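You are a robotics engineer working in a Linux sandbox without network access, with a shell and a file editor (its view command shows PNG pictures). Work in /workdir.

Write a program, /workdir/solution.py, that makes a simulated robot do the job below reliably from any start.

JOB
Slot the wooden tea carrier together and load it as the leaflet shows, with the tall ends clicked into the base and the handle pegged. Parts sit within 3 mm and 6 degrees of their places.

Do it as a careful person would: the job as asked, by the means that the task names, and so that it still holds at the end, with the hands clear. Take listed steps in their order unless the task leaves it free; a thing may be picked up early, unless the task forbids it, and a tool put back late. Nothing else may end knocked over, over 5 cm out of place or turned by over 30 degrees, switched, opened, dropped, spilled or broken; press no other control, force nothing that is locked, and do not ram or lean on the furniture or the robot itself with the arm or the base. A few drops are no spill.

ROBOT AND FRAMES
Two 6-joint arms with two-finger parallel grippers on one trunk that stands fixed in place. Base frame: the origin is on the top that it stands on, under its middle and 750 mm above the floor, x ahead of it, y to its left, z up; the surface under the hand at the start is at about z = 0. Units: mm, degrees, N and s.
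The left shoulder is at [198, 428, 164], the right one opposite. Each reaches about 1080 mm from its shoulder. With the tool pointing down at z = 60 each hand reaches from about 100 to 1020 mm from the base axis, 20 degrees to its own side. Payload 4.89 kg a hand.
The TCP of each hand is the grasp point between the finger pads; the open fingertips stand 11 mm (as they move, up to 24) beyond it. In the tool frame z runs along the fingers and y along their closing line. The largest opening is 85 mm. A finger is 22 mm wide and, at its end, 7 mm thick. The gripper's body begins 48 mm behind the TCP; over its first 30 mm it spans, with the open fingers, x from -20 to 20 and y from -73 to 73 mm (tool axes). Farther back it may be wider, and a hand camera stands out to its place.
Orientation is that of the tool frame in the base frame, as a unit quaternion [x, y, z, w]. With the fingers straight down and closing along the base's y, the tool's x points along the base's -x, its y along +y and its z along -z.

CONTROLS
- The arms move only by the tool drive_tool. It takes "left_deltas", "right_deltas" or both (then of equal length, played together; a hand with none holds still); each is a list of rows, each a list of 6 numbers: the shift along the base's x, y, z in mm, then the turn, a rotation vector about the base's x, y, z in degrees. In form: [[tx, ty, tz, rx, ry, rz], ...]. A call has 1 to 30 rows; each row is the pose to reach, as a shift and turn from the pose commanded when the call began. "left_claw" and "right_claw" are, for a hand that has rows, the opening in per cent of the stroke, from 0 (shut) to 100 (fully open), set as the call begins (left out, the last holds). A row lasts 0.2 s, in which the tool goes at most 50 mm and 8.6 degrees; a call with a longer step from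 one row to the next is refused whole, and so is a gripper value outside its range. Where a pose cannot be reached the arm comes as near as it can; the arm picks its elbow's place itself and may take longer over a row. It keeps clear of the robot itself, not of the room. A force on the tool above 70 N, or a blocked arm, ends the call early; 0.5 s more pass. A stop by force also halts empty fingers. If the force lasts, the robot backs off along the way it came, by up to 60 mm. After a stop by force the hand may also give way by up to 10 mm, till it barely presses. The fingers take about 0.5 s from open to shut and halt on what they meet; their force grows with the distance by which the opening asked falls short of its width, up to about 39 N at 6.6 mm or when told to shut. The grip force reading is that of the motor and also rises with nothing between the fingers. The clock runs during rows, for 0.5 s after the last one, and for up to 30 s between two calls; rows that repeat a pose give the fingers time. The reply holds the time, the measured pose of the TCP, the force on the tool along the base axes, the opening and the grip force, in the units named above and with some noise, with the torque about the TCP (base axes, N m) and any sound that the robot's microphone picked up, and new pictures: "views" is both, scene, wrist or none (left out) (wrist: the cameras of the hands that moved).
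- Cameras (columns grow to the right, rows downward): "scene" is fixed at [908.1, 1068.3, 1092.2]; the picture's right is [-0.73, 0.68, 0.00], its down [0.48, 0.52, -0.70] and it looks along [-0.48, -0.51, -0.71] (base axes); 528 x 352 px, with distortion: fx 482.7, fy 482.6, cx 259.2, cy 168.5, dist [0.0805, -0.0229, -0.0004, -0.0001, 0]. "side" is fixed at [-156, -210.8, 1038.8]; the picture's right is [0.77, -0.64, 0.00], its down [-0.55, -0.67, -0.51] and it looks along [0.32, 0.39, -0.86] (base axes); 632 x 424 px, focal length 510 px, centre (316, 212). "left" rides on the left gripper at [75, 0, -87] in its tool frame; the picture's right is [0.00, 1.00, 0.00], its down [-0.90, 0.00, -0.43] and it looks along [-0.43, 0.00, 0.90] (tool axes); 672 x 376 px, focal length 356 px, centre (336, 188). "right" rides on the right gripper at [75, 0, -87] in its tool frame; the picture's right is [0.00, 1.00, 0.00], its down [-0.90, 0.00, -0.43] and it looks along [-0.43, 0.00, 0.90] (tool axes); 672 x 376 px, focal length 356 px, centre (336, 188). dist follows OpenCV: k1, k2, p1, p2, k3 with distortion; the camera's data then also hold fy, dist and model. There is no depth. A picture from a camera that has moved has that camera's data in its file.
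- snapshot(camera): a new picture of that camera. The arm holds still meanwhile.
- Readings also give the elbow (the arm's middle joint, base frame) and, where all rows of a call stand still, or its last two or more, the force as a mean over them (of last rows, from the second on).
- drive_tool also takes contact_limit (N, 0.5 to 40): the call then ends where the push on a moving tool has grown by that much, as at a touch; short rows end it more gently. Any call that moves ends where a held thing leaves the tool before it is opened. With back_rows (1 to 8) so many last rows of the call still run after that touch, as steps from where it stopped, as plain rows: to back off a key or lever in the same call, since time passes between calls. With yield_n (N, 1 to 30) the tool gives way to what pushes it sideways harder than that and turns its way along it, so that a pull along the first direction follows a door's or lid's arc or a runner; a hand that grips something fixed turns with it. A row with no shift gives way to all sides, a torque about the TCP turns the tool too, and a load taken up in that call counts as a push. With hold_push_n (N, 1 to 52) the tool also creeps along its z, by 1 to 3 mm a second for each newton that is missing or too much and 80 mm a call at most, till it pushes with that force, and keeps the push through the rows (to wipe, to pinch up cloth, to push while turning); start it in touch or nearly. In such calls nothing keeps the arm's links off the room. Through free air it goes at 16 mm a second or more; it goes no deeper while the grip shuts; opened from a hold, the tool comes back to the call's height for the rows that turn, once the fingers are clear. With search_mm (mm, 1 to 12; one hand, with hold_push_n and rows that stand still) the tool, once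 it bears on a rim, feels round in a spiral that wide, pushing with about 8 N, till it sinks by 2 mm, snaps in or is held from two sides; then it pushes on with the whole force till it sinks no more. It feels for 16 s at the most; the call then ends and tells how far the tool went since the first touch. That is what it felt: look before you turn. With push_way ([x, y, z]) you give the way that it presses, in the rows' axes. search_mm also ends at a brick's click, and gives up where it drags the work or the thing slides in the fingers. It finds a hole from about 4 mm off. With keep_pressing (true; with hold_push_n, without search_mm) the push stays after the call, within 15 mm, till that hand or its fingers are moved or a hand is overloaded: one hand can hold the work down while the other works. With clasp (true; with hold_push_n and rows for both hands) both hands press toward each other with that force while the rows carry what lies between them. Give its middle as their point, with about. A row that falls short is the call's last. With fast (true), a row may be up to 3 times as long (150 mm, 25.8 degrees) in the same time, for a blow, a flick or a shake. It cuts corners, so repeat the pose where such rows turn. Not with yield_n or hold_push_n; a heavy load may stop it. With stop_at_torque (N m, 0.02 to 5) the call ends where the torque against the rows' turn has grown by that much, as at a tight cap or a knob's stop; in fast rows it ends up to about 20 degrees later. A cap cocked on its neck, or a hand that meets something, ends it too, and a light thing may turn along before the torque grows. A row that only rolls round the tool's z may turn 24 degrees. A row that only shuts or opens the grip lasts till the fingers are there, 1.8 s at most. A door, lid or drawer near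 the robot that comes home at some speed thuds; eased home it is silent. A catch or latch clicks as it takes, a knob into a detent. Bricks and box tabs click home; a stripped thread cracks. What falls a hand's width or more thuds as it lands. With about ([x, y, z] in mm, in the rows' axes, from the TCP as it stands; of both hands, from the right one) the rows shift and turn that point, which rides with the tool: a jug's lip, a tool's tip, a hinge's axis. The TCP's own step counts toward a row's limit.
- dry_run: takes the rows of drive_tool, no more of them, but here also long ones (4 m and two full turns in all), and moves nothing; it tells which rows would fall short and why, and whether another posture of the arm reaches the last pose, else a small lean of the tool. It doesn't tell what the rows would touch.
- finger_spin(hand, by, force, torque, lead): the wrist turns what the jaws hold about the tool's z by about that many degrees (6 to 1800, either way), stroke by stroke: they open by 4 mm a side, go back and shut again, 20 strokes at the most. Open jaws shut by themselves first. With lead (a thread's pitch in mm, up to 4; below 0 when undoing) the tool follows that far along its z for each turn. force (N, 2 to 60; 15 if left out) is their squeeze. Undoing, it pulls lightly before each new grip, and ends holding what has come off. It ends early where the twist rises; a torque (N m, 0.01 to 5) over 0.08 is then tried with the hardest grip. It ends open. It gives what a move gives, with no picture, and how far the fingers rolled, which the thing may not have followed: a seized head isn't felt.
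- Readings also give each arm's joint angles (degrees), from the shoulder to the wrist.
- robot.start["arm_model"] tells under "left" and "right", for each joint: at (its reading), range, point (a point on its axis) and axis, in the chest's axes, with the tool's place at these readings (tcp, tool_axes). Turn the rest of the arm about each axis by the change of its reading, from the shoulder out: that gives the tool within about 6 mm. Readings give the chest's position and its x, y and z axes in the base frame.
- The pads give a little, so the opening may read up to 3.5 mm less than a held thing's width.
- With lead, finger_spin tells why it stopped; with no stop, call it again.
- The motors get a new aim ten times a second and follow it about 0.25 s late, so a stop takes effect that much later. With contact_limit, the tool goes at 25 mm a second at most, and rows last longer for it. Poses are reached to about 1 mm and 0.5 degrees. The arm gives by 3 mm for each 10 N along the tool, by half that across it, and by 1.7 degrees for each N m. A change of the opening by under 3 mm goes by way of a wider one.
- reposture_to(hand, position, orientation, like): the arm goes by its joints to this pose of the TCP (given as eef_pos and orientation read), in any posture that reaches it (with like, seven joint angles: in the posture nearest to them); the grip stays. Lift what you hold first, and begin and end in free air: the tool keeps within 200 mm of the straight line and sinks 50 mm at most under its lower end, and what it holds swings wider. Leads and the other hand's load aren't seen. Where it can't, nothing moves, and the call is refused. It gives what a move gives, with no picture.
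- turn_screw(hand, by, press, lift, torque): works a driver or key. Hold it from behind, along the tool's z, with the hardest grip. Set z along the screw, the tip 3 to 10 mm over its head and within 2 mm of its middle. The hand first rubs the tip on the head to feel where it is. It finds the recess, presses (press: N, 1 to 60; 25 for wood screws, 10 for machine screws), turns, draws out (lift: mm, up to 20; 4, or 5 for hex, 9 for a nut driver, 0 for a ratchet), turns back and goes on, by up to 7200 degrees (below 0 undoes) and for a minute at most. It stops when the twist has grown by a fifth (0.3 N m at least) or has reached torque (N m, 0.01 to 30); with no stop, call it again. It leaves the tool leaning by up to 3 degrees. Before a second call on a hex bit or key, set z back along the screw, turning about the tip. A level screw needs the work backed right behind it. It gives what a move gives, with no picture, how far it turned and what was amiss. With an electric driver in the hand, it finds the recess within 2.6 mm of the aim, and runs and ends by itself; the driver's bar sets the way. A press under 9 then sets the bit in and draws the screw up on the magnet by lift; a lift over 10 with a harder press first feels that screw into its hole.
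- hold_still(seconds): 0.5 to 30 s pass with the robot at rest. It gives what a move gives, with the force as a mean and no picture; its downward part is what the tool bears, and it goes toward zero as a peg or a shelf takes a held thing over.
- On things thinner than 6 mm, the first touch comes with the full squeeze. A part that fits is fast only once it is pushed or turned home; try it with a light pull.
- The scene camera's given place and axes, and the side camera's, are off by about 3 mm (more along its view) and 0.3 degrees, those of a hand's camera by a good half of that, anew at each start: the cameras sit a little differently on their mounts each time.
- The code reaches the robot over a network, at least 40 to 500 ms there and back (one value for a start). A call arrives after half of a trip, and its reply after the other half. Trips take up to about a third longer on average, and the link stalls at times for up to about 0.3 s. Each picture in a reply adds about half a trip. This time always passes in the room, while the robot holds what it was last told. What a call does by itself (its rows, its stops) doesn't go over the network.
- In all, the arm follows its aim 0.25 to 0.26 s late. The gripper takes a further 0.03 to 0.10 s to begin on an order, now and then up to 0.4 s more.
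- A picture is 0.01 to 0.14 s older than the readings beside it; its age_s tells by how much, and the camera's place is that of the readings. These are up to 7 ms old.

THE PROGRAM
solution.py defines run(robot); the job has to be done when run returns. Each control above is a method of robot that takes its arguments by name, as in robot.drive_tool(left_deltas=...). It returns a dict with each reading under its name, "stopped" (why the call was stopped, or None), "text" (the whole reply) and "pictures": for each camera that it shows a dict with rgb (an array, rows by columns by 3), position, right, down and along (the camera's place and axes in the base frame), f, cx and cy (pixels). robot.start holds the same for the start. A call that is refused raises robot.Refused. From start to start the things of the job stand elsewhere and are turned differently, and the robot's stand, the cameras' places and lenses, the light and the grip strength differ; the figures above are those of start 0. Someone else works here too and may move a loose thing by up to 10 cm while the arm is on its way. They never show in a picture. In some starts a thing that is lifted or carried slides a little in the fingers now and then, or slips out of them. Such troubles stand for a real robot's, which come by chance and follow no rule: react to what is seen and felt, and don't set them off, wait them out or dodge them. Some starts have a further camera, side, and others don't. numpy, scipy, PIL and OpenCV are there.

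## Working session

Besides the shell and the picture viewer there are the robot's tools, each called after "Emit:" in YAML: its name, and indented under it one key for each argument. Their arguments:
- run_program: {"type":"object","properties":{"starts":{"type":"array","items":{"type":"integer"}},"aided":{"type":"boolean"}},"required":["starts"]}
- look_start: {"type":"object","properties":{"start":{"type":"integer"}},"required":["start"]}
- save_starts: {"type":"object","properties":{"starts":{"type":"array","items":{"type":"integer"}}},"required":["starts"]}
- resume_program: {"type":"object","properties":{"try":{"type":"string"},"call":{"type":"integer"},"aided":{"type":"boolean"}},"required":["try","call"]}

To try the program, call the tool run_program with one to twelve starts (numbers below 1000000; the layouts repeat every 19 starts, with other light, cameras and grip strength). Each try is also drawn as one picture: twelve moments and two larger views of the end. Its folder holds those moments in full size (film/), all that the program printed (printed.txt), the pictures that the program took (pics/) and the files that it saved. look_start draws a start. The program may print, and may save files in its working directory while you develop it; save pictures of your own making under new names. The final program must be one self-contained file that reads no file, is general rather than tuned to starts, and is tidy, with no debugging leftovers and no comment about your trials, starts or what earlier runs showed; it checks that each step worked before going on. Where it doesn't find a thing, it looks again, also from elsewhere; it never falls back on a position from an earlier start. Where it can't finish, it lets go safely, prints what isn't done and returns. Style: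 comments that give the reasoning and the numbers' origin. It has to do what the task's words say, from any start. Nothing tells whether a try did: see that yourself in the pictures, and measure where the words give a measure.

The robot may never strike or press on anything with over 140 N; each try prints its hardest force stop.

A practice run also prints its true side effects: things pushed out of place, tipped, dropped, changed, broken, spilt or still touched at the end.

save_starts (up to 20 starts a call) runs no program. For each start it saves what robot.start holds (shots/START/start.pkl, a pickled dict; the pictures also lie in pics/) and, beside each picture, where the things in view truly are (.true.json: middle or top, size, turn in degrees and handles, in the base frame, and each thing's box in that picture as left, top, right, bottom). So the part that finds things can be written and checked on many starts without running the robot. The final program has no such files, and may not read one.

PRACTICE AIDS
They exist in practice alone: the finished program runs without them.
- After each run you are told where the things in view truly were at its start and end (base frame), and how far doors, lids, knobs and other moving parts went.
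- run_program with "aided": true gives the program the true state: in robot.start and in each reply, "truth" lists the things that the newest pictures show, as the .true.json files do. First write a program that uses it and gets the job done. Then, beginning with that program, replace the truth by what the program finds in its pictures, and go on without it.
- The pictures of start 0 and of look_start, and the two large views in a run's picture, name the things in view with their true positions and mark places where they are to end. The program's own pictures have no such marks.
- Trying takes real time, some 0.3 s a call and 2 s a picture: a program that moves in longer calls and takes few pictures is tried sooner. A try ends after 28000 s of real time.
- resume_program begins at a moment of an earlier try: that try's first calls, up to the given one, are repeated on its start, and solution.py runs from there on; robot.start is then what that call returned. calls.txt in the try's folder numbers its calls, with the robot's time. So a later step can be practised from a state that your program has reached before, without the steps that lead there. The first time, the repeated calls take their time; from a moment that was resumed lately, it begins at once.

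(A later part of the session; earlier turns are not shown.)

```bash
cd /workdir && cat src/c_motion.py
```

```text
# ---------------------------------------------------------------------------------------------
# Moving
# ---------------------------------------------------------------------------------------------

ROW_SHIFT, ROW_TURN = 45.0, 8.0  # a little under what a row may do
TRAVEL_MARGIN = 20.0   # to things, for fast moves: these cut corners by some 10 mm
ROBOT_MARGIN = 26.0    # the robot's own guard stops the arm at about 20 mm by this model
OVER_ALL = 165.0       # above the tallest thing that somebody may move (a tall end, 142)
TUCKED = -20, 55, 35, 90, 0  # the joints after the first: the hand 640 high, 220 from the column
TABLE_X = -90.0, 680.0  # a load stays over this part of the table, in case it slips

# Where the arms do not go: the chairs behind the table and the wall beyond it.
KEEP_OUT = [Thing(Shape("chairs", [block(-900, -260, -1200, 1200, -300, 200)]), np.eye(4)),
            Thing(Shape("wall", [block(860, 1200, -1500, 1500, -300, 1500)]), np.eye(4)),
            Thing(MAST, np.eye(4))]
GROUND = Thing(Shape("table", [block(-130, 700, -900, 900, -30, 0)]), np.eye(4))


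def sweep(poses, shift=12.0, turn=4.0):
    """Poses close enough together to check the straight runs between the given ones."""
    out = [poses[0]]
    for start, end in zip(poses, poses[1:]):
        step = delta(start, end)
        count = int(np.ceil(max(norm(step[:3]) / shift, norm(step[3:]) / turn, 1)))
        out += [between(start, end, (i + 1) / count) for i in range(count)]
    return np.array(out)


def camera_pose(picture):
    T = np.eye(4)
    T[:3] = np.array([picture[key] for key in ("right", "down", "along", "position")]).T
    T[:3, :3] = Rotation.from_matrix(T[:3, :3]).as_matrix()
    return T


def eased(length):
    """Shares of a run that is `length` full rows long; it starts and ends with short rows."""
    count = int(np.ceil(length + min(1.6, 3 * length) + 1e-6))
    steps = np.minimum(0.25 + 0.4 * np.minimum(np.arange(count), np.arange(count)[::-1]), 1)
    while steps.sum() < length:
        steps = np.insert(steps, len(steps) // 2, 1.0)
    return np.cumsum(steps) / steps.sum()


class Run:
    """Straight runs of the tool close to things, with the opening and the load that it has.

    `gripped` may touch the fingers, and `bearing` may touch the load.
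    """

    def __init__(self, poses, gap, load=None, gripped=(), bearing=(), margin=2.0):
        self.poses, self.gap, self.load = poses, gap, load
        self.gripped, self.bearing, self.margin = gripped, bearing, margin


class Rig:
    """The two arms among the things on the table."""

    def __init__(self, robot):
        self.robot, start = robot, robot.start
        chest = np.array(start["chest position"])
        self.arms = [Arm(name, start["arm_model"][name], chest) for name in ("left", "right")]
        self.things = []
        self.robot_margin = ROBOT_MARGIN
        self.clicks = 0  # the catches that were heard to take, less those heard to let go
        self.random = np.random.default_rng(0)
        self.read(start)
        for arm in self.arms:
            arm.aim = arm.tool
            arm.lens = inv(arm.tool) @ camera_pose(start["pictures"][arm.name])

    def other(self, arm):
        return self.arms[arm is self.arms[0]]

    def listen(self, reply):
        for line in reply.get("text", "").splitlines():
            if line.startswith("heard"):
                self.clicks += line.count("snap") - line.count("pop")
        return reply

    def read(self, reply):
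        for arm in self.arms:
            arm.tool = np.eye(4)
            arm.tool[:3, :3] = Rotation.from_quat(reply[arm.name + "_orientation"]).as_matrix()
            arm.tool[:3, 3] = reply[arm.name + "_eef_pos"] + arm.level * Z
            arm.q = np.delete(reply[arm.name + "_joint angles"], 2)
            arm.gap = min(reply[arm.name + "_finger_gap"], OPEN)
            arm.force = np.array(reply[arm.name + "_force"])
            arm.torque = np.array(reply[arm.name + "_wrist_torque"])
            if arm.held:
                arm.held.pose = arm.tool @ arm.grip
        return reply

    # --- room ---

    def slack(self, arm, q, run=None, partner=None):
        """For rows of angles, the clearance beyond what is needed; below 0 they are not free.

        Without a run, the hand is as it is now and needs room to travel. `partner` gives
        the other arm's balls where it is not to be taken as it stands.
        """
        run = run or Run(None, arm.gap, arm.load, margin=TRAVEL_MARGIN)
        other = self.other(arm)
        (column, upper, fore, wrist), tools = arm.link_balls(q)
        hand, load = arm.carried_balls(tools, run.gap, run.load)
        links, end = np.concatenate([upper, fore, wrist], 1), np.concatenate([hand, load], 1)
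        trunk = np.concatenate([column, upper], 1)
        things = [thing for thing in self.things if thing not in (arm.held, other.held)]
        partner = other.all_balls(other.q) if partner is None else partner
        gaps = [gaps_to(things, links) - 8,
                gaps_to([t for t in things if t not in run.gripped], hand) - run.margin,
                gaps_to([t for t in things if t not in (*run.gripped, *run.bearing)], load)
                - run.margin,
                gaps_to(KEEP_OUT, links) - 24,
                gaps_to(KEEP_OUT, end) - run.margin - 5,
                gaps_between(hand, trunk) - self.robot_margin,
                gaps_between(np.concatenate([fore, wrist], 1), column) - self.robot_margin,
                gaps_between(end, fore) - 10,
                gaps_between(np.concatenate([links, hand], 1), partner) - self.robot_margin,
                np.minimum(gaps_between(load, trunk), gaps_between(load, partner)) - run.margin - 5,
                (links[..., 2] - links[..., 3]).min(1) - 20,
                (hand[..., 2] - hand[..., 3]).min(1) - min(run.margin, 10) + 1]
        if run.load:
            middle = (tools @ run.load[1])[:, 0] @ np.r_[run.load[0].middle, 1]
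            gaps += [middle - TABLE_X[0], TABLE_X[1] - middle]
            if not run.bearing:
                gaps.append((load[..., 2] - load[..., 3]).min(1) - run.margin)
        return np.min(gaps, 0)

    def least_slack(self, arm):
        """A plan that was free for a thing on the table has to hold when it sits a little
        differently in the hand; the last part of its way is made by feel."""
        return -4.0 if arm.held else 0.0

    def room_for(self, arm, runs, partner=None):
        """The least slack along the runs, or the first found to be too little; -inf where the arm
        cannot follow them."""
        angles = [arm.solve(sweep(run.poses)) for run in runs]
        if any(np.isnan(q).any() or np.abs(np.diff(q, axis=0)).max(initial=0) > 40 for q in angles):
            return -np.inf
        least = np.inf
        for run, q in zip(runs, angles):
            for part in (q[-1:], q[:-1]):  # the end is the likeliest to be tight
                if len(part) and least >= self.least_slack(arm):
                    least = min(least, self.slack(arm, part, run, partner).min())
        return least

    @contextlib.contextmanager
    def imagining(self, without=(), besides=()):
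        """Plans for a while as if some things were gone, or others there."""
        things = self.things
        self.things = [thing for thing in things if thing not in without] + list(besides)
        try:
            yield
        finally:
            self.things = things

    def touching(self, thing):
        """A thing and those that it stands on or leans against."""
        return [other for other in self.things if gaps_to([other], thing.balls[None])[0] < 4]

    def post(self, arm):
        """The balls of an arm that stay where they are however it moves."""
        return arm.link_balls(arm.q)[0][0][0]

    # --- planning ---

    def free(self, arm, path, allowance):
        """Whether a path of straight legs in joint space is free."""
        for start, end in zip(path, path[1:]):
            q = beads(start, end, 3.0)
            for part in (q[1::5], np.delete(q, np.s_[1::5], 0)):
                if not len(part):
                    continue
                # An end that is itself tight may be left or neared, but not made tighter.
                allowed = np.min([np.where(norm(part - at) < 25, spare, 0) for at, spare in allowance], 0)
                if (self.slack(arm, part) < allowed).any():
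                    return False
        return True

    def route(self, arm, goal, wander):
        """Joint angles from here to the goal: straight, else up and over, else with the swing of
        the first joint apart, else by wandering."""
        start = arm.q
        allowance = [(q, min(self.slack(arm, q)[0] - 2, 0)) for q in (start, goal)]
        if self.free(arm, [start, goal], allowance):
            return [start, goal]
        ends = arm.tools(np.array([start, goal]))
        detours = [arm.solve([moved(T, max(height - T[2, 3], 0) * Z) for T in ends])
                   for height in (300, 380, 460, 540)]
        detours += [[np.r_[start[0], goal[1:]]], [np.r_[goal[0], start[1:]]]]
        for detour in detours:
            path = [start, *detour, goal]
            if not np.isnan(detour).any() and self.free(arm, path, allowance):
                return path
        trees = [[start]], [[goal]]  # each entry is a path from the tree's root
        for turn in range(wander):
            heading, out = np.radians(self.random.uniform(-180, 180)), self.random.uniform(250, 700)
            spot = arm.hub + out * np.array([np.cos(heading), np.sin(heading), 0])
            q = arm.solve(tool_at(*spot[:2], self.random.uniform(250, 600),
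                                  self.random.uniform(-180, 180)))[0]
            if np.isnan(q[0]) or self.slack(arm, q)[0] < 0:
                continue
            reached = []
            for tree in trees:
                near = sorted(tree, key=lambda path: norm(path[-1] - q))[:3]
                path = next((p for p in near if self.free(arm, [p[-1], q], allowance)), None)
                if path:
                    tree.append(path + [q])
                    reached.append(path)
            if len(reached) == 2:
                return reached[0] + [q] + reached[1][::-1]
        return None

    def rests(self, arm):
        """Joint angles in which the idle arm can wait, the nearest first."""
        swings = sorted(range(-160, 161, 16), key=lambda swing: abs(swing - arm.q[0]))
        return [np.r_[swing, TUCKED] for swing in swings]

    def clear_of(self, arm, runs):
        """A test of whether the other arm, at given angles, leaves this one room for the runs."""
        angles = np.vstack([arm.solve(sweep(run.poses, 30, 10)) for run in runs])
        body = arm.bare_balls(angles, max(run.gap for run in runs))
        loads = [arm.carried_balls(sweep(run.poses, 30, 10), run.gap, run.load)[1] for run in runs]

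        def clear(q):
            partner = self.other(arm).all_balls(q)
            return (gaps_between(body, partner).min() > self.robot_margin + 2
                    and all(gaps_between(load, partner).min() > 9 for load in loads))

        return clear

    def rests_for(self, arm, runs):
        """Yields the other arm's rests that leave this one room for the runs."""
        other, clear = self.other(arm), self.clear_of(arm, runs)
        for q in self.rests(other):
            if clear(q) and self.slack(other, q, partner=self.post(arm))[0] >= 0:
                yield q

    def way_to(self, arm, goal, rests, wander):
        """(arm, path) for the other arm to one of its rests, and for this one to the goal."""
        other = self.other(arm)
        here = other.q
        for rest in rests:
            if rest is here or self.slack(other, rest)[0] >= 0:
                aside = [here] if rest is here else self.route(other, rest, wander // 4)
                if aside:
                    other.q = rest
                    path = self.route(arm, goal, wander)
                    other.q = here
                    if path:
                        return [(other, aside), (arm, path)]
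                wander //= 2
        return None

    def travel(self, arm, target, runs=(), alone=False):
        """Takes the hand through free air to a pose. Unless it is to move alone, the other arm
        is tucked away where it leaves room for the way there and for the runs that follow."""
        goal, here = arm.solve(target)[0], arm.q
        runs = [*runs, Run([target], arm.gap, arm.load)]
        if self.room_for(arm, runs, None if alone else self.post(self.other(arm))) < self.least_slack(arm):
            raise NoWay(f"no room for the {arm.name} hand at {target[:3, 3].round()}")
        rests = [self.other(arm).q] if alone else list(self.rests_for(arm, runs))
        # An arm that stands in the other's way steps aside first: low if it has a load to keep.
        low = (-10, 95, 85, 90, here[5]) if arm.held else TUCKED
        steps = [] if alone else [np.r_[here[0] + swing, low] for swing in (0, -30, 30, -60, 60)]
        for step, wander in [(here, 0), *((q, 0) for q in steps), (here, 120)]:
            if step is here or abs(step[0]) < 160 and self.slack(arm, step)[0] >= 0:
                aside = [here] if step is here else self.route(arm, step, 0)
                arm.q = step
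                paths = aside and self.way_to(arm, goal, rests, wander)
                arm.q = here
                if paths:
                    for mover, path in [(arm, aside), *paths]:
                        self.follow(mover, path)
                    return
        raise NoWay(f"no free way for the {arm.name} hand to {target[:3, 3].round()}")

    # --- driving ---

    def drive(self, arm, poses, opening=None, **options):
        """One call of drive_tool through the poses. Returns its reply."""
        options[arm.name + "_deltas"] = [delta(arm.aim, T).tolist() for T in poses]
        if opening is not None:
            options[arm.name + "_claw"] = float(np.clip(100 * opening / OPEN, 0, 100))
        passed = [hand.held.middle for hand in self.arms if hand.held]
        try:
            reply = self.read(self.listen(self.robot.drive_tool(**options)))
        except self.robot.Refused as refusal:
            raise NoWay(f"the robot refused a move: {refusal}") from refusal
        # Rows count from the pose last commanded. After a stop that is where the tool stands.
        arm.aim = poses[-1]
        if reply["stopped"] or "hold_push_n" in options or "out of reach" in reply["text"]:
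            arm.aim = arm.tool
        for hand in self.arms:
            if hand.held and (hand.gap < 0.6 * hand.held_width or "left the tool" in str(reply["stopped"])):
                thing, hand.held = hand.held, None
                thing.fallen = True
                raise Missing([thing], f"the {thing.name} slipped out of the {hand.name} hand", passed)
        if "out of reach" in reply["text"] and not reply["stopped"] and norm(delta(poses[-1], arm.tool)) > 3:
            raise NoWay(f"the {arm.name} hand fell short of {poses[-1][:3, 3].round()}")
        return reply

    def drive_all(self, arm, poses):
        """Drives through free air; anything that stops the hand there is a trouble."""
        turn = sum(norm(delta(a, b)[3:]) for a, b in zip([arm.aim, *poses], poses))
        most = 30 if turn < 170 else 21  # a rotation vector stands for half a turn at most
        for part in np.array_split(np.array(poses), int(np.ceil(len(poses) / most))):
            reply = self.drive(arm, part)
            if reply["stopped"]:
                raise Trouble(f"the {arm.name} hand was stopped on its way: {reply['stopped']}")

    def follow(self, arm, path):
        poses = []
        for start, end in zip(path, path[1:]):
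            if np.abs(end - start).max() < 0.6:
                continue
            tools = arm.tools(np.linspace(start, end, 40))
            steps = np.array([delta(a, b) for a, b in zip(tools, tools[1:])])
            rows = np.r_[0, np.cumsum(np.max([norm(steps[:, :3]) / ROW_SHIFT, norm(steps[:, 3:]) / ROW_TURN,
                                              np.full(39, np.abs(end - start).max() / 39 / 14)], 0))]
            shares = np.interp(eased(rows[-1]) * rows[-1], rows, np.linspace(0, 1, 40))
            poses += list(arm.tools(start + shares[:, None] * (end - start)))
        if poses:
            self.drive_all(arm, poses)

    def line(self, arm, *targets, speed=ROW_SHIFT):
        """Straight moves through free air, with rows of `speed` mm at most."""
        poses = []
        for start, end in zip([arm.aim, *targets], targets):
            step = delta(start, end)
            length = max(norm(step[:3]) / speed, norm(step[3:]) / ROW_TURN, 0.01)
            poses += [between(start, end, share) for share in eased(length)]
        self.drive_all(arm, poses)

    def feel(self, arm, target, limit, step=4.0):
        """A slow straight move that ends at a touch of `limit` N. Returns whether it did."""
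        move = delta(arm.aim, target)
        count = int(np.clip(np.ceil(max(norm(move[:3]) / step, norm(move[3:]) / 1.5)), 1, 30))
        rows = [between(arm.aim, target, (i + 1) / count) for i in range(count)]
        return bool(self.drive(arm, rows, contact_limit=limit)["stopped"])

    def settle(self, arm, target, point=(0, 0, 0), within=0.5):
        """Corrects the aim until a point that rides on the tool reads right. The joints stick
        and slip by about 0.7 mm, so three corrections do all that can be done."""
        for _ in range(3):
            off = apply(target, point) - apply(arm.tool, point)
            turn = delta(arm.tool, target)[3:]
            if norm(off) < within and norm(turn) < 0.3:
                break
            aim = target @ inv(arm.tool) @ arm.aim
            self.drive(arm, [*sweep([arm.aim, aim], 8, 3)[1:], aim])

    def open(self, arm, gap):
        if abs(arm.gap - gap) > 1.5:
            self.drive(arm, [arm.aim], gap)
```

```bash
cd /workdir && cat src/a_geometry.py
```

```text
"""Slots the wooden tea carrier together and loads it, in the leaflet's order.

The hand cameras find the parts and fit their edge models. Each grasp and path is chosen with
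a model of both arms and of what stands on the table. Joints are made by feel, because their
play (0.4 mm a side) is finer than the arms' steps, and each is checked before the next one.
Units: mm, degrees, N. A pose is a 4 x 4 matrix in the base frame unless it is named otherwise.
"""
import collections
import contextlib
import copy
import functools
import heapq
import itertools

import cv2
import numpy as np
from scipy import ndimage
from scipy.spatial import cKDTree
from scipy.spatial.transform import Rotation

X, Y, Z = np.eye(3)


class Trouble(Exception):
    """A step did not work out; the text says what was seen or felt."""


class Missing(Trouble):
    """Things that belong together are not where they were believed to be. They are likeliest
    to be in `region`: near there, or near the places that they have passed."""

    def __init__(self, group, text=None, passed=()):
        super().__init__(text or f"the {group[0].name} is not where it was")
        self.group = group
        self.region = around([group[0].middle, *passed], 150)  # people move things by up to 100


class NoWay(Trouble):
    """No free way was found, or the robot would not follow it; nothing was touched."""


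# ---------------------------------------------------------------------------------------------
# Poses
# ---------------------------------------------------------------------------------------------

def pose(x=0.0, y=0.0, z=0.0, yaw=0.0, pitch=0.0, roll=0.0):
    T = np.eye(4)
    T[:3, :3] = Rotation.from_euler("ZYX", [yaw, pitch, roll], degrees=True).as_matrix()
    T[:3, 3] = x, y, z
    return T


def inv(T):
    out = np.eye(4)
    out[:3, :3] = T[:3, :3].T
    out[:3, 3] = -T[:3, :3].T @ T[:3, 3]
    return out


def apply(T, points):
    return np.asarray(points, float) @ T[:3, :3].T + T[:3, 3]


def twist(step):
    """The pose for a shift and a rotation vector, six numbers; or the poses for rows of them."""
    step = np.asarray(step, float)
    T = np.tile(np.eye(4), (*step.shape[:-1], 1, 1))
    T[..., :3, :3] = Rotation.from_rotvec(step[..., 3:], degrees=True).as_matrix()
    T[..., :3, 3] = step[..., :3]
    return T


def untwist(T):
    return np.r_[T[:3, 3], Rotation.from_matrix(T[:3, :3]).as_rotvec(degrees=True)]


def moved(T, shift):
    out = T.copy()
    out[:3, 3] += shift
    return out


def delta(start, end):
    """The shift and turn in base axes from one pose to another: a row of drive_tool."""
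    turn = Rotation.from_matrix(end[:3, :3] @ start[:3, :3].T)
    return np.r_[end[:3, 3] - start[:3, 3], turn.as_rotvec(degrees=True)]


def between(start, end, share):
    step = delta(start, end) * share
    T = twist(step)
    T[:3, :3] = T[:3, :3] @ start[:3, :3]
    T[:3, 3] += start[:3, 3]
    return T


def norm(v):
    return np.linalg.norm(v, axis=-1)


def unit(v):
    return v / np.maximum(norm(v), 1e-9)[..., None]


def yaw_of(T):
    return np.degrees(np.arctan2(T[1, 0], T[0, 0]))


def tilt_of(T):
    return np.degrees(np.arccos(np.clip(T[2, 2], -1, 1)))


def wrap(angle, period=360):
    return (angle + period / 2) % period - period / 2


def around(points, reach):
    """The ranges of x and y within reach of the points."""
    return tuple(zip(np.min(points, 0)[:2] - reach, np.max(points, 0)[:2] + reach))


def beads(start, end, spacing):
    """Evenly spaced points from start to end, both included."""
    start, end = np.array(start, float), np.array(end, float)
    return np.linspace(start, end, max(2, int(np.ceil(norm(end - start) / spacing)) + 1))


FINGERS_DOWN = pose(pitch=180)  # the tool's z down and its camera on the side of -x


def tool_at(x, y, z, yaw=0.0, lean=0.0):
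    """A tool pose. A lean above 0 points the fingers away from the camera's side."""
    return pose(x, y, z, yaw, -lean) @ FINGERS_DOWN


# ---------------------------------------------------------------------------------------------
# Shapes: solids to keep clear of, balls for when they are carried, and edges to look for
# ---------------------------------------------------------------------------------------------

def lift_outline(points, axis, level):
    """Points of a flat outline in space; the outline's axes are the two other than `axis`."""
    return np.insert(np.asarray(points, float), axis, level, axis=1)


def outward_normals(outline):
    sides = np.roll(outline, -1, 0) - outline
    area = np.sum(outline[:, 0] * sides[:, 1] - outline[:, 1] * sides[:, 0])
    return unit(np.c_[sides[:, 1], -sides[:, 0]]) * np.sign(area)


class Solid:
    """A convex outline drawn out along one axis from low to high."""

    def __init__(self, outline, axis, low, high):
        outline = np.array(outline, float)
        sides = outward_normals(outline)
        self.normals = np.vstack([lift_outline(sides, axis, 0), np.eye(3)[axis], -np.eye(3)[axis]])
        self.offsets = np.r_[np.sum(sides * outline, 1), high, -low]
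        self.corners = np.vstack([lift_outline(outline, axis, level) for level in (low, high)])

    def distance(self, points):
        heights = points @ self.normals.T - self.offsets
        side, cap = heights[..., :-2].max(-1), heights[..., -2:].max(-1)
        outside = np.hypot(np.maximum(side, 0), np.maximum(cap, 0))
        return outside + np.minimum(np.maximum(side, cap), 0)

    def hides(self, eye, points, grow):
        """Whether the solid, grown all round, stands between the eye and each point."""
        room = self.offsets + grow - self.normals @ eye
        rate = (points - eye) @ self.normals.T
        rate[np.abs(rate) < 1e-9] = 1e-9
        reach = room / rate
        enter = np.where(rate < 0, reach, 0).max(1)
        leave = np.where(rate > 0, reach, 1).min(1)
        return np.maximum(enter, 0) < np.minimum(leave, 1)


def block(x0, x1, y0, y1, z0, z1):
    return Solid([(x0, y0), (x1, y0), (x1, y1), (x0, y1)], 2, z0, z1)


def drum(radius, z0, z1):
    angles = np.radians(np.arange(0, 360, 22.5))
    return Solid(radius * np.c_[np.cos(angles), np.sin(angles)], 2, z0, z1)


def mirrored(half):
    """An outline that is symmetric about its second axis, from its right half."""
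    return list(half) + [(-a, b) for a, b in reversed(half)]


def outline_edges(outline, axis, low, high, hole=False):
    """Edges of a drawn-out outline as (start, end, one face's normal, the other's)."""
    outline = np.array(outline, float)
    sides = lift_outline(outward_normals(outline), axis, 0) * (-1 if hole else 1)
    lower, upper = (lift_outline(outline, axis, level) for level in (low, high))
    cap, edges = np.eye(3)[axis], []
    for i in range(len(outline)):
        j = (i + 1) % len(outline)
        edges += [(lower[i], lower[j], sides[i], -cap), (upper[i], upper[j], sides[i], cap)]
        if sides[i] @ sides[j] < 0.8:
            edges.append((lower[j], upper[j], sides[i], sides[j]))
    return edges


class Shape:
    """A thing's form in its own frame, whose origin is the middle of its foot.

    edges are straight; rings are (x, radius, z, +1 for an outer or -1 for an inner rim, +1 if
    the flat face looks up); walls are (radius, z, radius, z) of turned surfaces, which show
    only their contour.
    """

    def __init__(self, name, solids, balls=(), edges=(), rings=(), walls=(), pitch=4.0):
        self.name, self.solids, self.walls = name, solids, walls
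        self.balls = np.array(balls, float).reshape(-1, 4)
        self.corners = np.vstack([solid.corners for solid in solids])
        self.low, self.high = self.corners.min(0), self.corners.max(0)
        self.middle, self.radius = (self.low + self.high) / 2, norm(self.high - self.low) / 2
        self.box = np.array(list(itertools.product(*zip(self.low, self.high))))  # odd ones on top
        self.round = len(walls) > 0
        rows = []  # point, tangent, two normals, number of the edge
        for number, (start, end, first, second) in enumerate(edges):
            start, end = np.array(start, float), np.array(end, float)
            length = norm(end - start)
            along = (end - start) / length
            if length >= 5:  # shorter edges drown in the blur of their corners
                spacing = pitch if length > 20 else 1.5
                rows += [np.r_[point, along, first, second, number]
                         for point in beads(start + 2 * along, end - 2 * along, spacing)]
        for number, (x, radius, z, outer, up) in enumerate(rings, len(edges)):
            for a in np.linspace(0, 2 * np.pi, int(np.clip(2.5 * radius, 20, 56)), False):
                out = np.array([np.cos(a), np.sin(a), 0])
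                rows.append(np.r_[radius * out + (x, 0, z), np.cross(Z, out), outer * out, up * Z,
                                  number])
        self.samples = np.array(rows).reshape(-1, 13)

    def distance(self, points):
        return np.min([solid.distance(points) for solid in self.solids], 0)

    def edges_seen_from(self, eye):
        """Points, tangents and edge numbers of the edges that face the eye (own frame)."""
        s = self.samples
        sight = unit(eye - s[:, :3])
        s = s[np.maximum(np.sum(sight * s[:, 6:9], 1), np.sum(sight * s[:, 9:12], 1)) > 0.05]
        parts = [s[:, [0, 1, 2, 3, 4, 5, 12]]]
        away, heading = max(norm(eye[:2]), 1e-6), np.arctan2(eye[1], eye[0])
        for number, (r0, z0, r1, z1) in enumerate(self.walls):
            # The contour lies where the wall's normal is square to the line of sight.
            slope = (r1 - r0) / (z1 - z0)
            cosine = (r0 + slope * (eye[2] - z0)) / away
            for side in (-1, 1) if abs(cosine) < 0.95 else ():
                a = heading + side * np.arccos(cosine)
                ends = [np.array([r * np.cos(a), r * np.sin(a), z]) for r, z in ((r0, z0), (r1, z1))]
                points = beads(*ends, 2.5)
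                tail = np.r_[unit(ends[1] - ends[0]), -3 * number - side - 2]
                parts.append(np.c_[points, np.tile(tail, (len(points), 1))])
        s = np.vstack(parts)
        return s[:, :3], s[:, 3:6], s[:, 6]


def balls_along(path, radius, spacing):
    return [(*point, radius) for start, end in zip(path, path[1:])
            for point in beads(start, end, spacing)]


# The kit's sizes, measured on hand-camera pictures redrawn on a millimetre grid.
BASE_TOP, GROOVE_FLOOR = 18.0, 8.0
END_GROOVE, CROSS_GROOVE, RAIL_NOTCH = 114.0, 38.0, 74.0  # from the carrier's middle
WINDOW = 115.0     # the middle of a tall end's 20 x 16 window above its foot
PEG_HOLE = 130.0   # from the bar's middle
PEG_SHAFT = 24.0   # the length of a peg below its head
RACK_FLOOR, BAR_REST = 5.0, 24.0  # where boards stand in their racks and the bar lies on its own


def notched(level, depth, places):
    """Outline points, toward -x, of 9 mm notches with 2.5 mm chamfers; depth < 0 cuts down."""
    lip = np.sign(depth) * 2.5
    return [(x + dx, level + dz) for x in sorted(places, reverse=True) for dx, dz in (
        (7, 0), (4.5, lip), (4.5, depth), (-4.5, depth), (-4.5, lip), (-7, 0))]


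def board(name, outline, pieces, holes=()):
    """An 8 mm board along x. The solid pieces are convex and leave the notches filled."""
    edges = outline_edges(outline, 1, -4, 4)
    for hole in holes:
        edges += outline_edges(hole, 1, -4, 4, hole=True)
    balls = []
    for piece in pieces:
        piece = np.array(piece, float)
        inner = lift_outline(piece - 4 * np.sign(piece - piece.mean(0)), 1, 0)
        balls += balls_along([*inner, inner[0]], 4.5, 14)
    return Shape(name, [Solid(piece, 1, -4, 4) for piece in pieces], balls, edges)


def plain_board(name, half, height, top=(), bottom=()):
    outline = ([(half, 0), (half, height)] + notched(height, -21, top)
               + [(-half, height), (-half, 0)] + notched(0, 21.5, bottom)[::-1])
    return board(name, outline, [mirrored([(half, 0), (half, height)])])


def tall_end():
    neck = [(25, 100), (22.5, 125), (19.5, 131), (13, 134)]
    outline = mirrored([(90, 0), (90, 52)] + notched(52, -21, [RAIL_NOTCH]) + [(55, 52)] + neck)
    pieces = [mirrored([(90, 0), (90, 52)]), mirrored([(55, 52), (25, 100)]), mirrored(neck)]
    return board("tall end", outline, pieces, [mirrored([(10, WINDOW - 8), (10, WINDOW + 8)])])


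def grooved_base():
    def top_edges(x, half_x, half_y, hole):
        outline = [(x + a * half_x, b * half_y) for a, b in ((-1, -1), (1, -1), (1, 1), (-1, 1))]
        edges = outline_edges(outline, 2, 0, BASE_TOP, hole)
        return [edge for edge in edges if min(edge[0][2], edge[1][2]) > 0]

    edges = top_edges(0, 134, 98, False)
    for x in (-END_GROOVE, -CROSS_GROOVE, CROSS_GROOVE, END_GROOVE):
        edges += top_edges(x, 4.5, 90.6, True)
    rim = [(x, y, 10) for x, y in ((-125, -89), (125, -89), (125, 89), (-125, 89), (-125, -89))]
    return Shape("base", [block(-134, 134, -98, 98, 0, BASE_TOP)], balls_along(rim, 9.5, 12), edges)


def handle_bar():
    outline = mirrored([(146, -9), (149, -6), (149, 6), (146, 9)])
    edges = outline_edges(outline, 2, 0, 14)
    edges = [edge for edge in edges if max(abs(edge[0][0]), abs(edge[1][0])) < 149]
    for end in (-1, 1):  # the tips are chamfered by 3 mm all round
        edges += [((149 * end, -6, z), (149 * end, 6, z), end * X, up * Z)
                  for z, up in ((11, 1), (3, -1))]
        edges += [((149 * end, 6 * side, 3), (149 * end, 6 * side, 11), end * X, side * Y)
                  for side in (-1, 1)]
    return Shape("handle bar", [block(-146, 146, -9, 9, 0, 14)],
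                 balls_along([(-141, 0, 7), (141, 0, 7)], 9, 12), edges,
                 rings=[(x, 4.4, 14, -1, 1) for x in (-PEG_HOLE, PEG_HOLE)])


def rack(name, half_x, half_y, height):
    outline = mirrored([(half_x, -half_y), (half_x, half_y)])
    edges = [edge for edge in outline_edges(outline, 2, 0, height) if edge[3][2] > 0]
    return Shape(name, [block(-half_x, half_x, -half_y, half_y, 0, height)], edges=edges)


def leaflet():
    """420 x 300 mm, leaning back at 60 degrees over a foot 200 deep; origin under its lower edge."""
    corners = [(0, -210, 2), (0, 210, 2), (150, 210, 262), (150, -210, 262)]
    face = np.array([-0.866, 0, 0.5])
    edges = [(corners[i - 1], corners[i], face, face) for i in range(4)]
    return Shape("leaflet", [Solid([(0, 0), (200, 0), (152, 262), (149, 262)], 1, -210, 210)],
                 edges=edges, pitch=8)


def turned(name, steps, rings, walls, edges=()):
    """A round thing; steps are (radius, z0, z1) of the drums that make it up."""
    balls = []
    for radius, z0, z1 in steps:
        small = min(radius, 6.0, (z1 - z0) / 2)
        count = 1 if small == radius else int(np.ceil(radius / 2))
        for a in np.linspace(0, 2 * np.pi, count, False):
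            foot = (radius - small) * np.array([np.cos(a), np.sin(a), 0])
            balls += balls_along([foot + (z0 + small) * Z, foot + (z1 - small) * Z], small, 16)
    return Shape(name, [drum(*step) for step in steps], balls, edges,
                 [(0, *ring) for ring in rings], walls)


def creamer():
    """A belly under a flared rim, which is drawn out toward +x for the spout."""
    edges = []
    for side in (-1, 1):  # the rim shows as a bright line with two edges
        rim = [(28 + side, -2.5), (28 + side, 2.5)] + [
            (21.6 + 1.2 * side) * np.array([np.cos(a), np.sin(a)]) for a in np.radians(np.linspace(44, 316, 15))]
        edges += [edge for edge in outline_edges(rim, 2, 0, 74, hole=side < 0) if edge[3][2] > 0]
    return turned("creamer", [(26.5, 0, 42), (22.5, 42, 74)], [],
                  [(26.5, 9, 26.5, 22), (26, 29, 21, 48)], edges)


BASE, TALL_END, BAR, LEAFLET = grooved_base(), tall_end(), handle_bar(), leaflet()
CROSS = plain_board("cross board", 90, 52, top=(-RAIL_NOTCH, 0, RAIL_NOTCH))
CENTRE = plain_board("centre board", 108, 42, bottom=(-CROSS_GROOVE, CROSS_GROOVE))
RAIL = plain_board("side rail", 128, 42,
                   bottom=(-END_GROOVE, -CROSS_GROOVE, CROSS_GROOVE, END_GROOVE))
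END_RACK, RAIL_RACK = rack("end rack", 99, 77, 18), rack("rail rack", 135, 57, 18)
BAR_RACK = rack("bar rack", 110, 36, BAR_REST)
PEG = turned("peg", [(3.7, 0, PEG_SHAFT), (7.5, PEG_SHAFT, 50)],
             [(6.8, 49, 1, 1), (7.3, PEG_SHAFT + 0.5, 1, -1), (2.2, 0, 1, -1)],
             [(7.5, 25, 7.5, 46), (3.7, 5, 3.7, 20)])
CUP = turned("cup", [(22, 0, 20), (25.5, 20, 40), (27.5, 40, 68)],
             [(27.5, 68, 1, 1), (24.3, 68, -1, 1)], [(22.5, 4, 27.3, 40), (27.5, 44, 27.5, 65)])
POT = turned("sugar pot", [(27, 0, 58)],
             [(27, 58, 1, 1), (23.5, 58, -1, 1), (26.5, 1.5, 1, -1)], [(27, 5, 27, 55)])
CREAMER = creamer()
LID = turned("lid", [(27, 0, 10), (7.5, 10, 27)],
             [(26.8, 10, 1, 1), (27, 7, 1, -1), (7.3, 26, 1, 1)], [(7.5, 15, 7.5, 24)])

BOARDS, CROCKERY = (TALL_END, CROSS, CENTRE, RAIL), (CUP, POT, CREAMER, LID)

# The camera mast between the arms: foot, bracket and pole.
MAST = Shape("mast", [drum(56, 0, 75), block(-120, 80, -34, 34, 70, 112),
                      Solid([(-21, 100), (15, 100), (-210, 1050), (-246, 1050)], 1, -18, 18)])


class Thing:
    """Something on the table, in a hand or in the carrier, and where it is believed to be."""

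    def __init__(self, shape, at):
        self.shape, self.pose = shape, at
        self.name = shape.name
        self.group = [self]  # the things that it stands in or with, itself included
        self.fallen = False  # whether it may lie any way up, and on anything

    @property
    def middle(self):
        return apply(self.pose, self.shape.middle)

    @property
    def balls(self):
        return np.c_[apply(self.pose, self.shape.balls[:, :3]), self.shape.balls[:, 3]]

    def leave(self):
        self.group.remove(self)
        self.group = [self]

    def join(self, host):
        self.group = host.group
        self.group.append(self)
```

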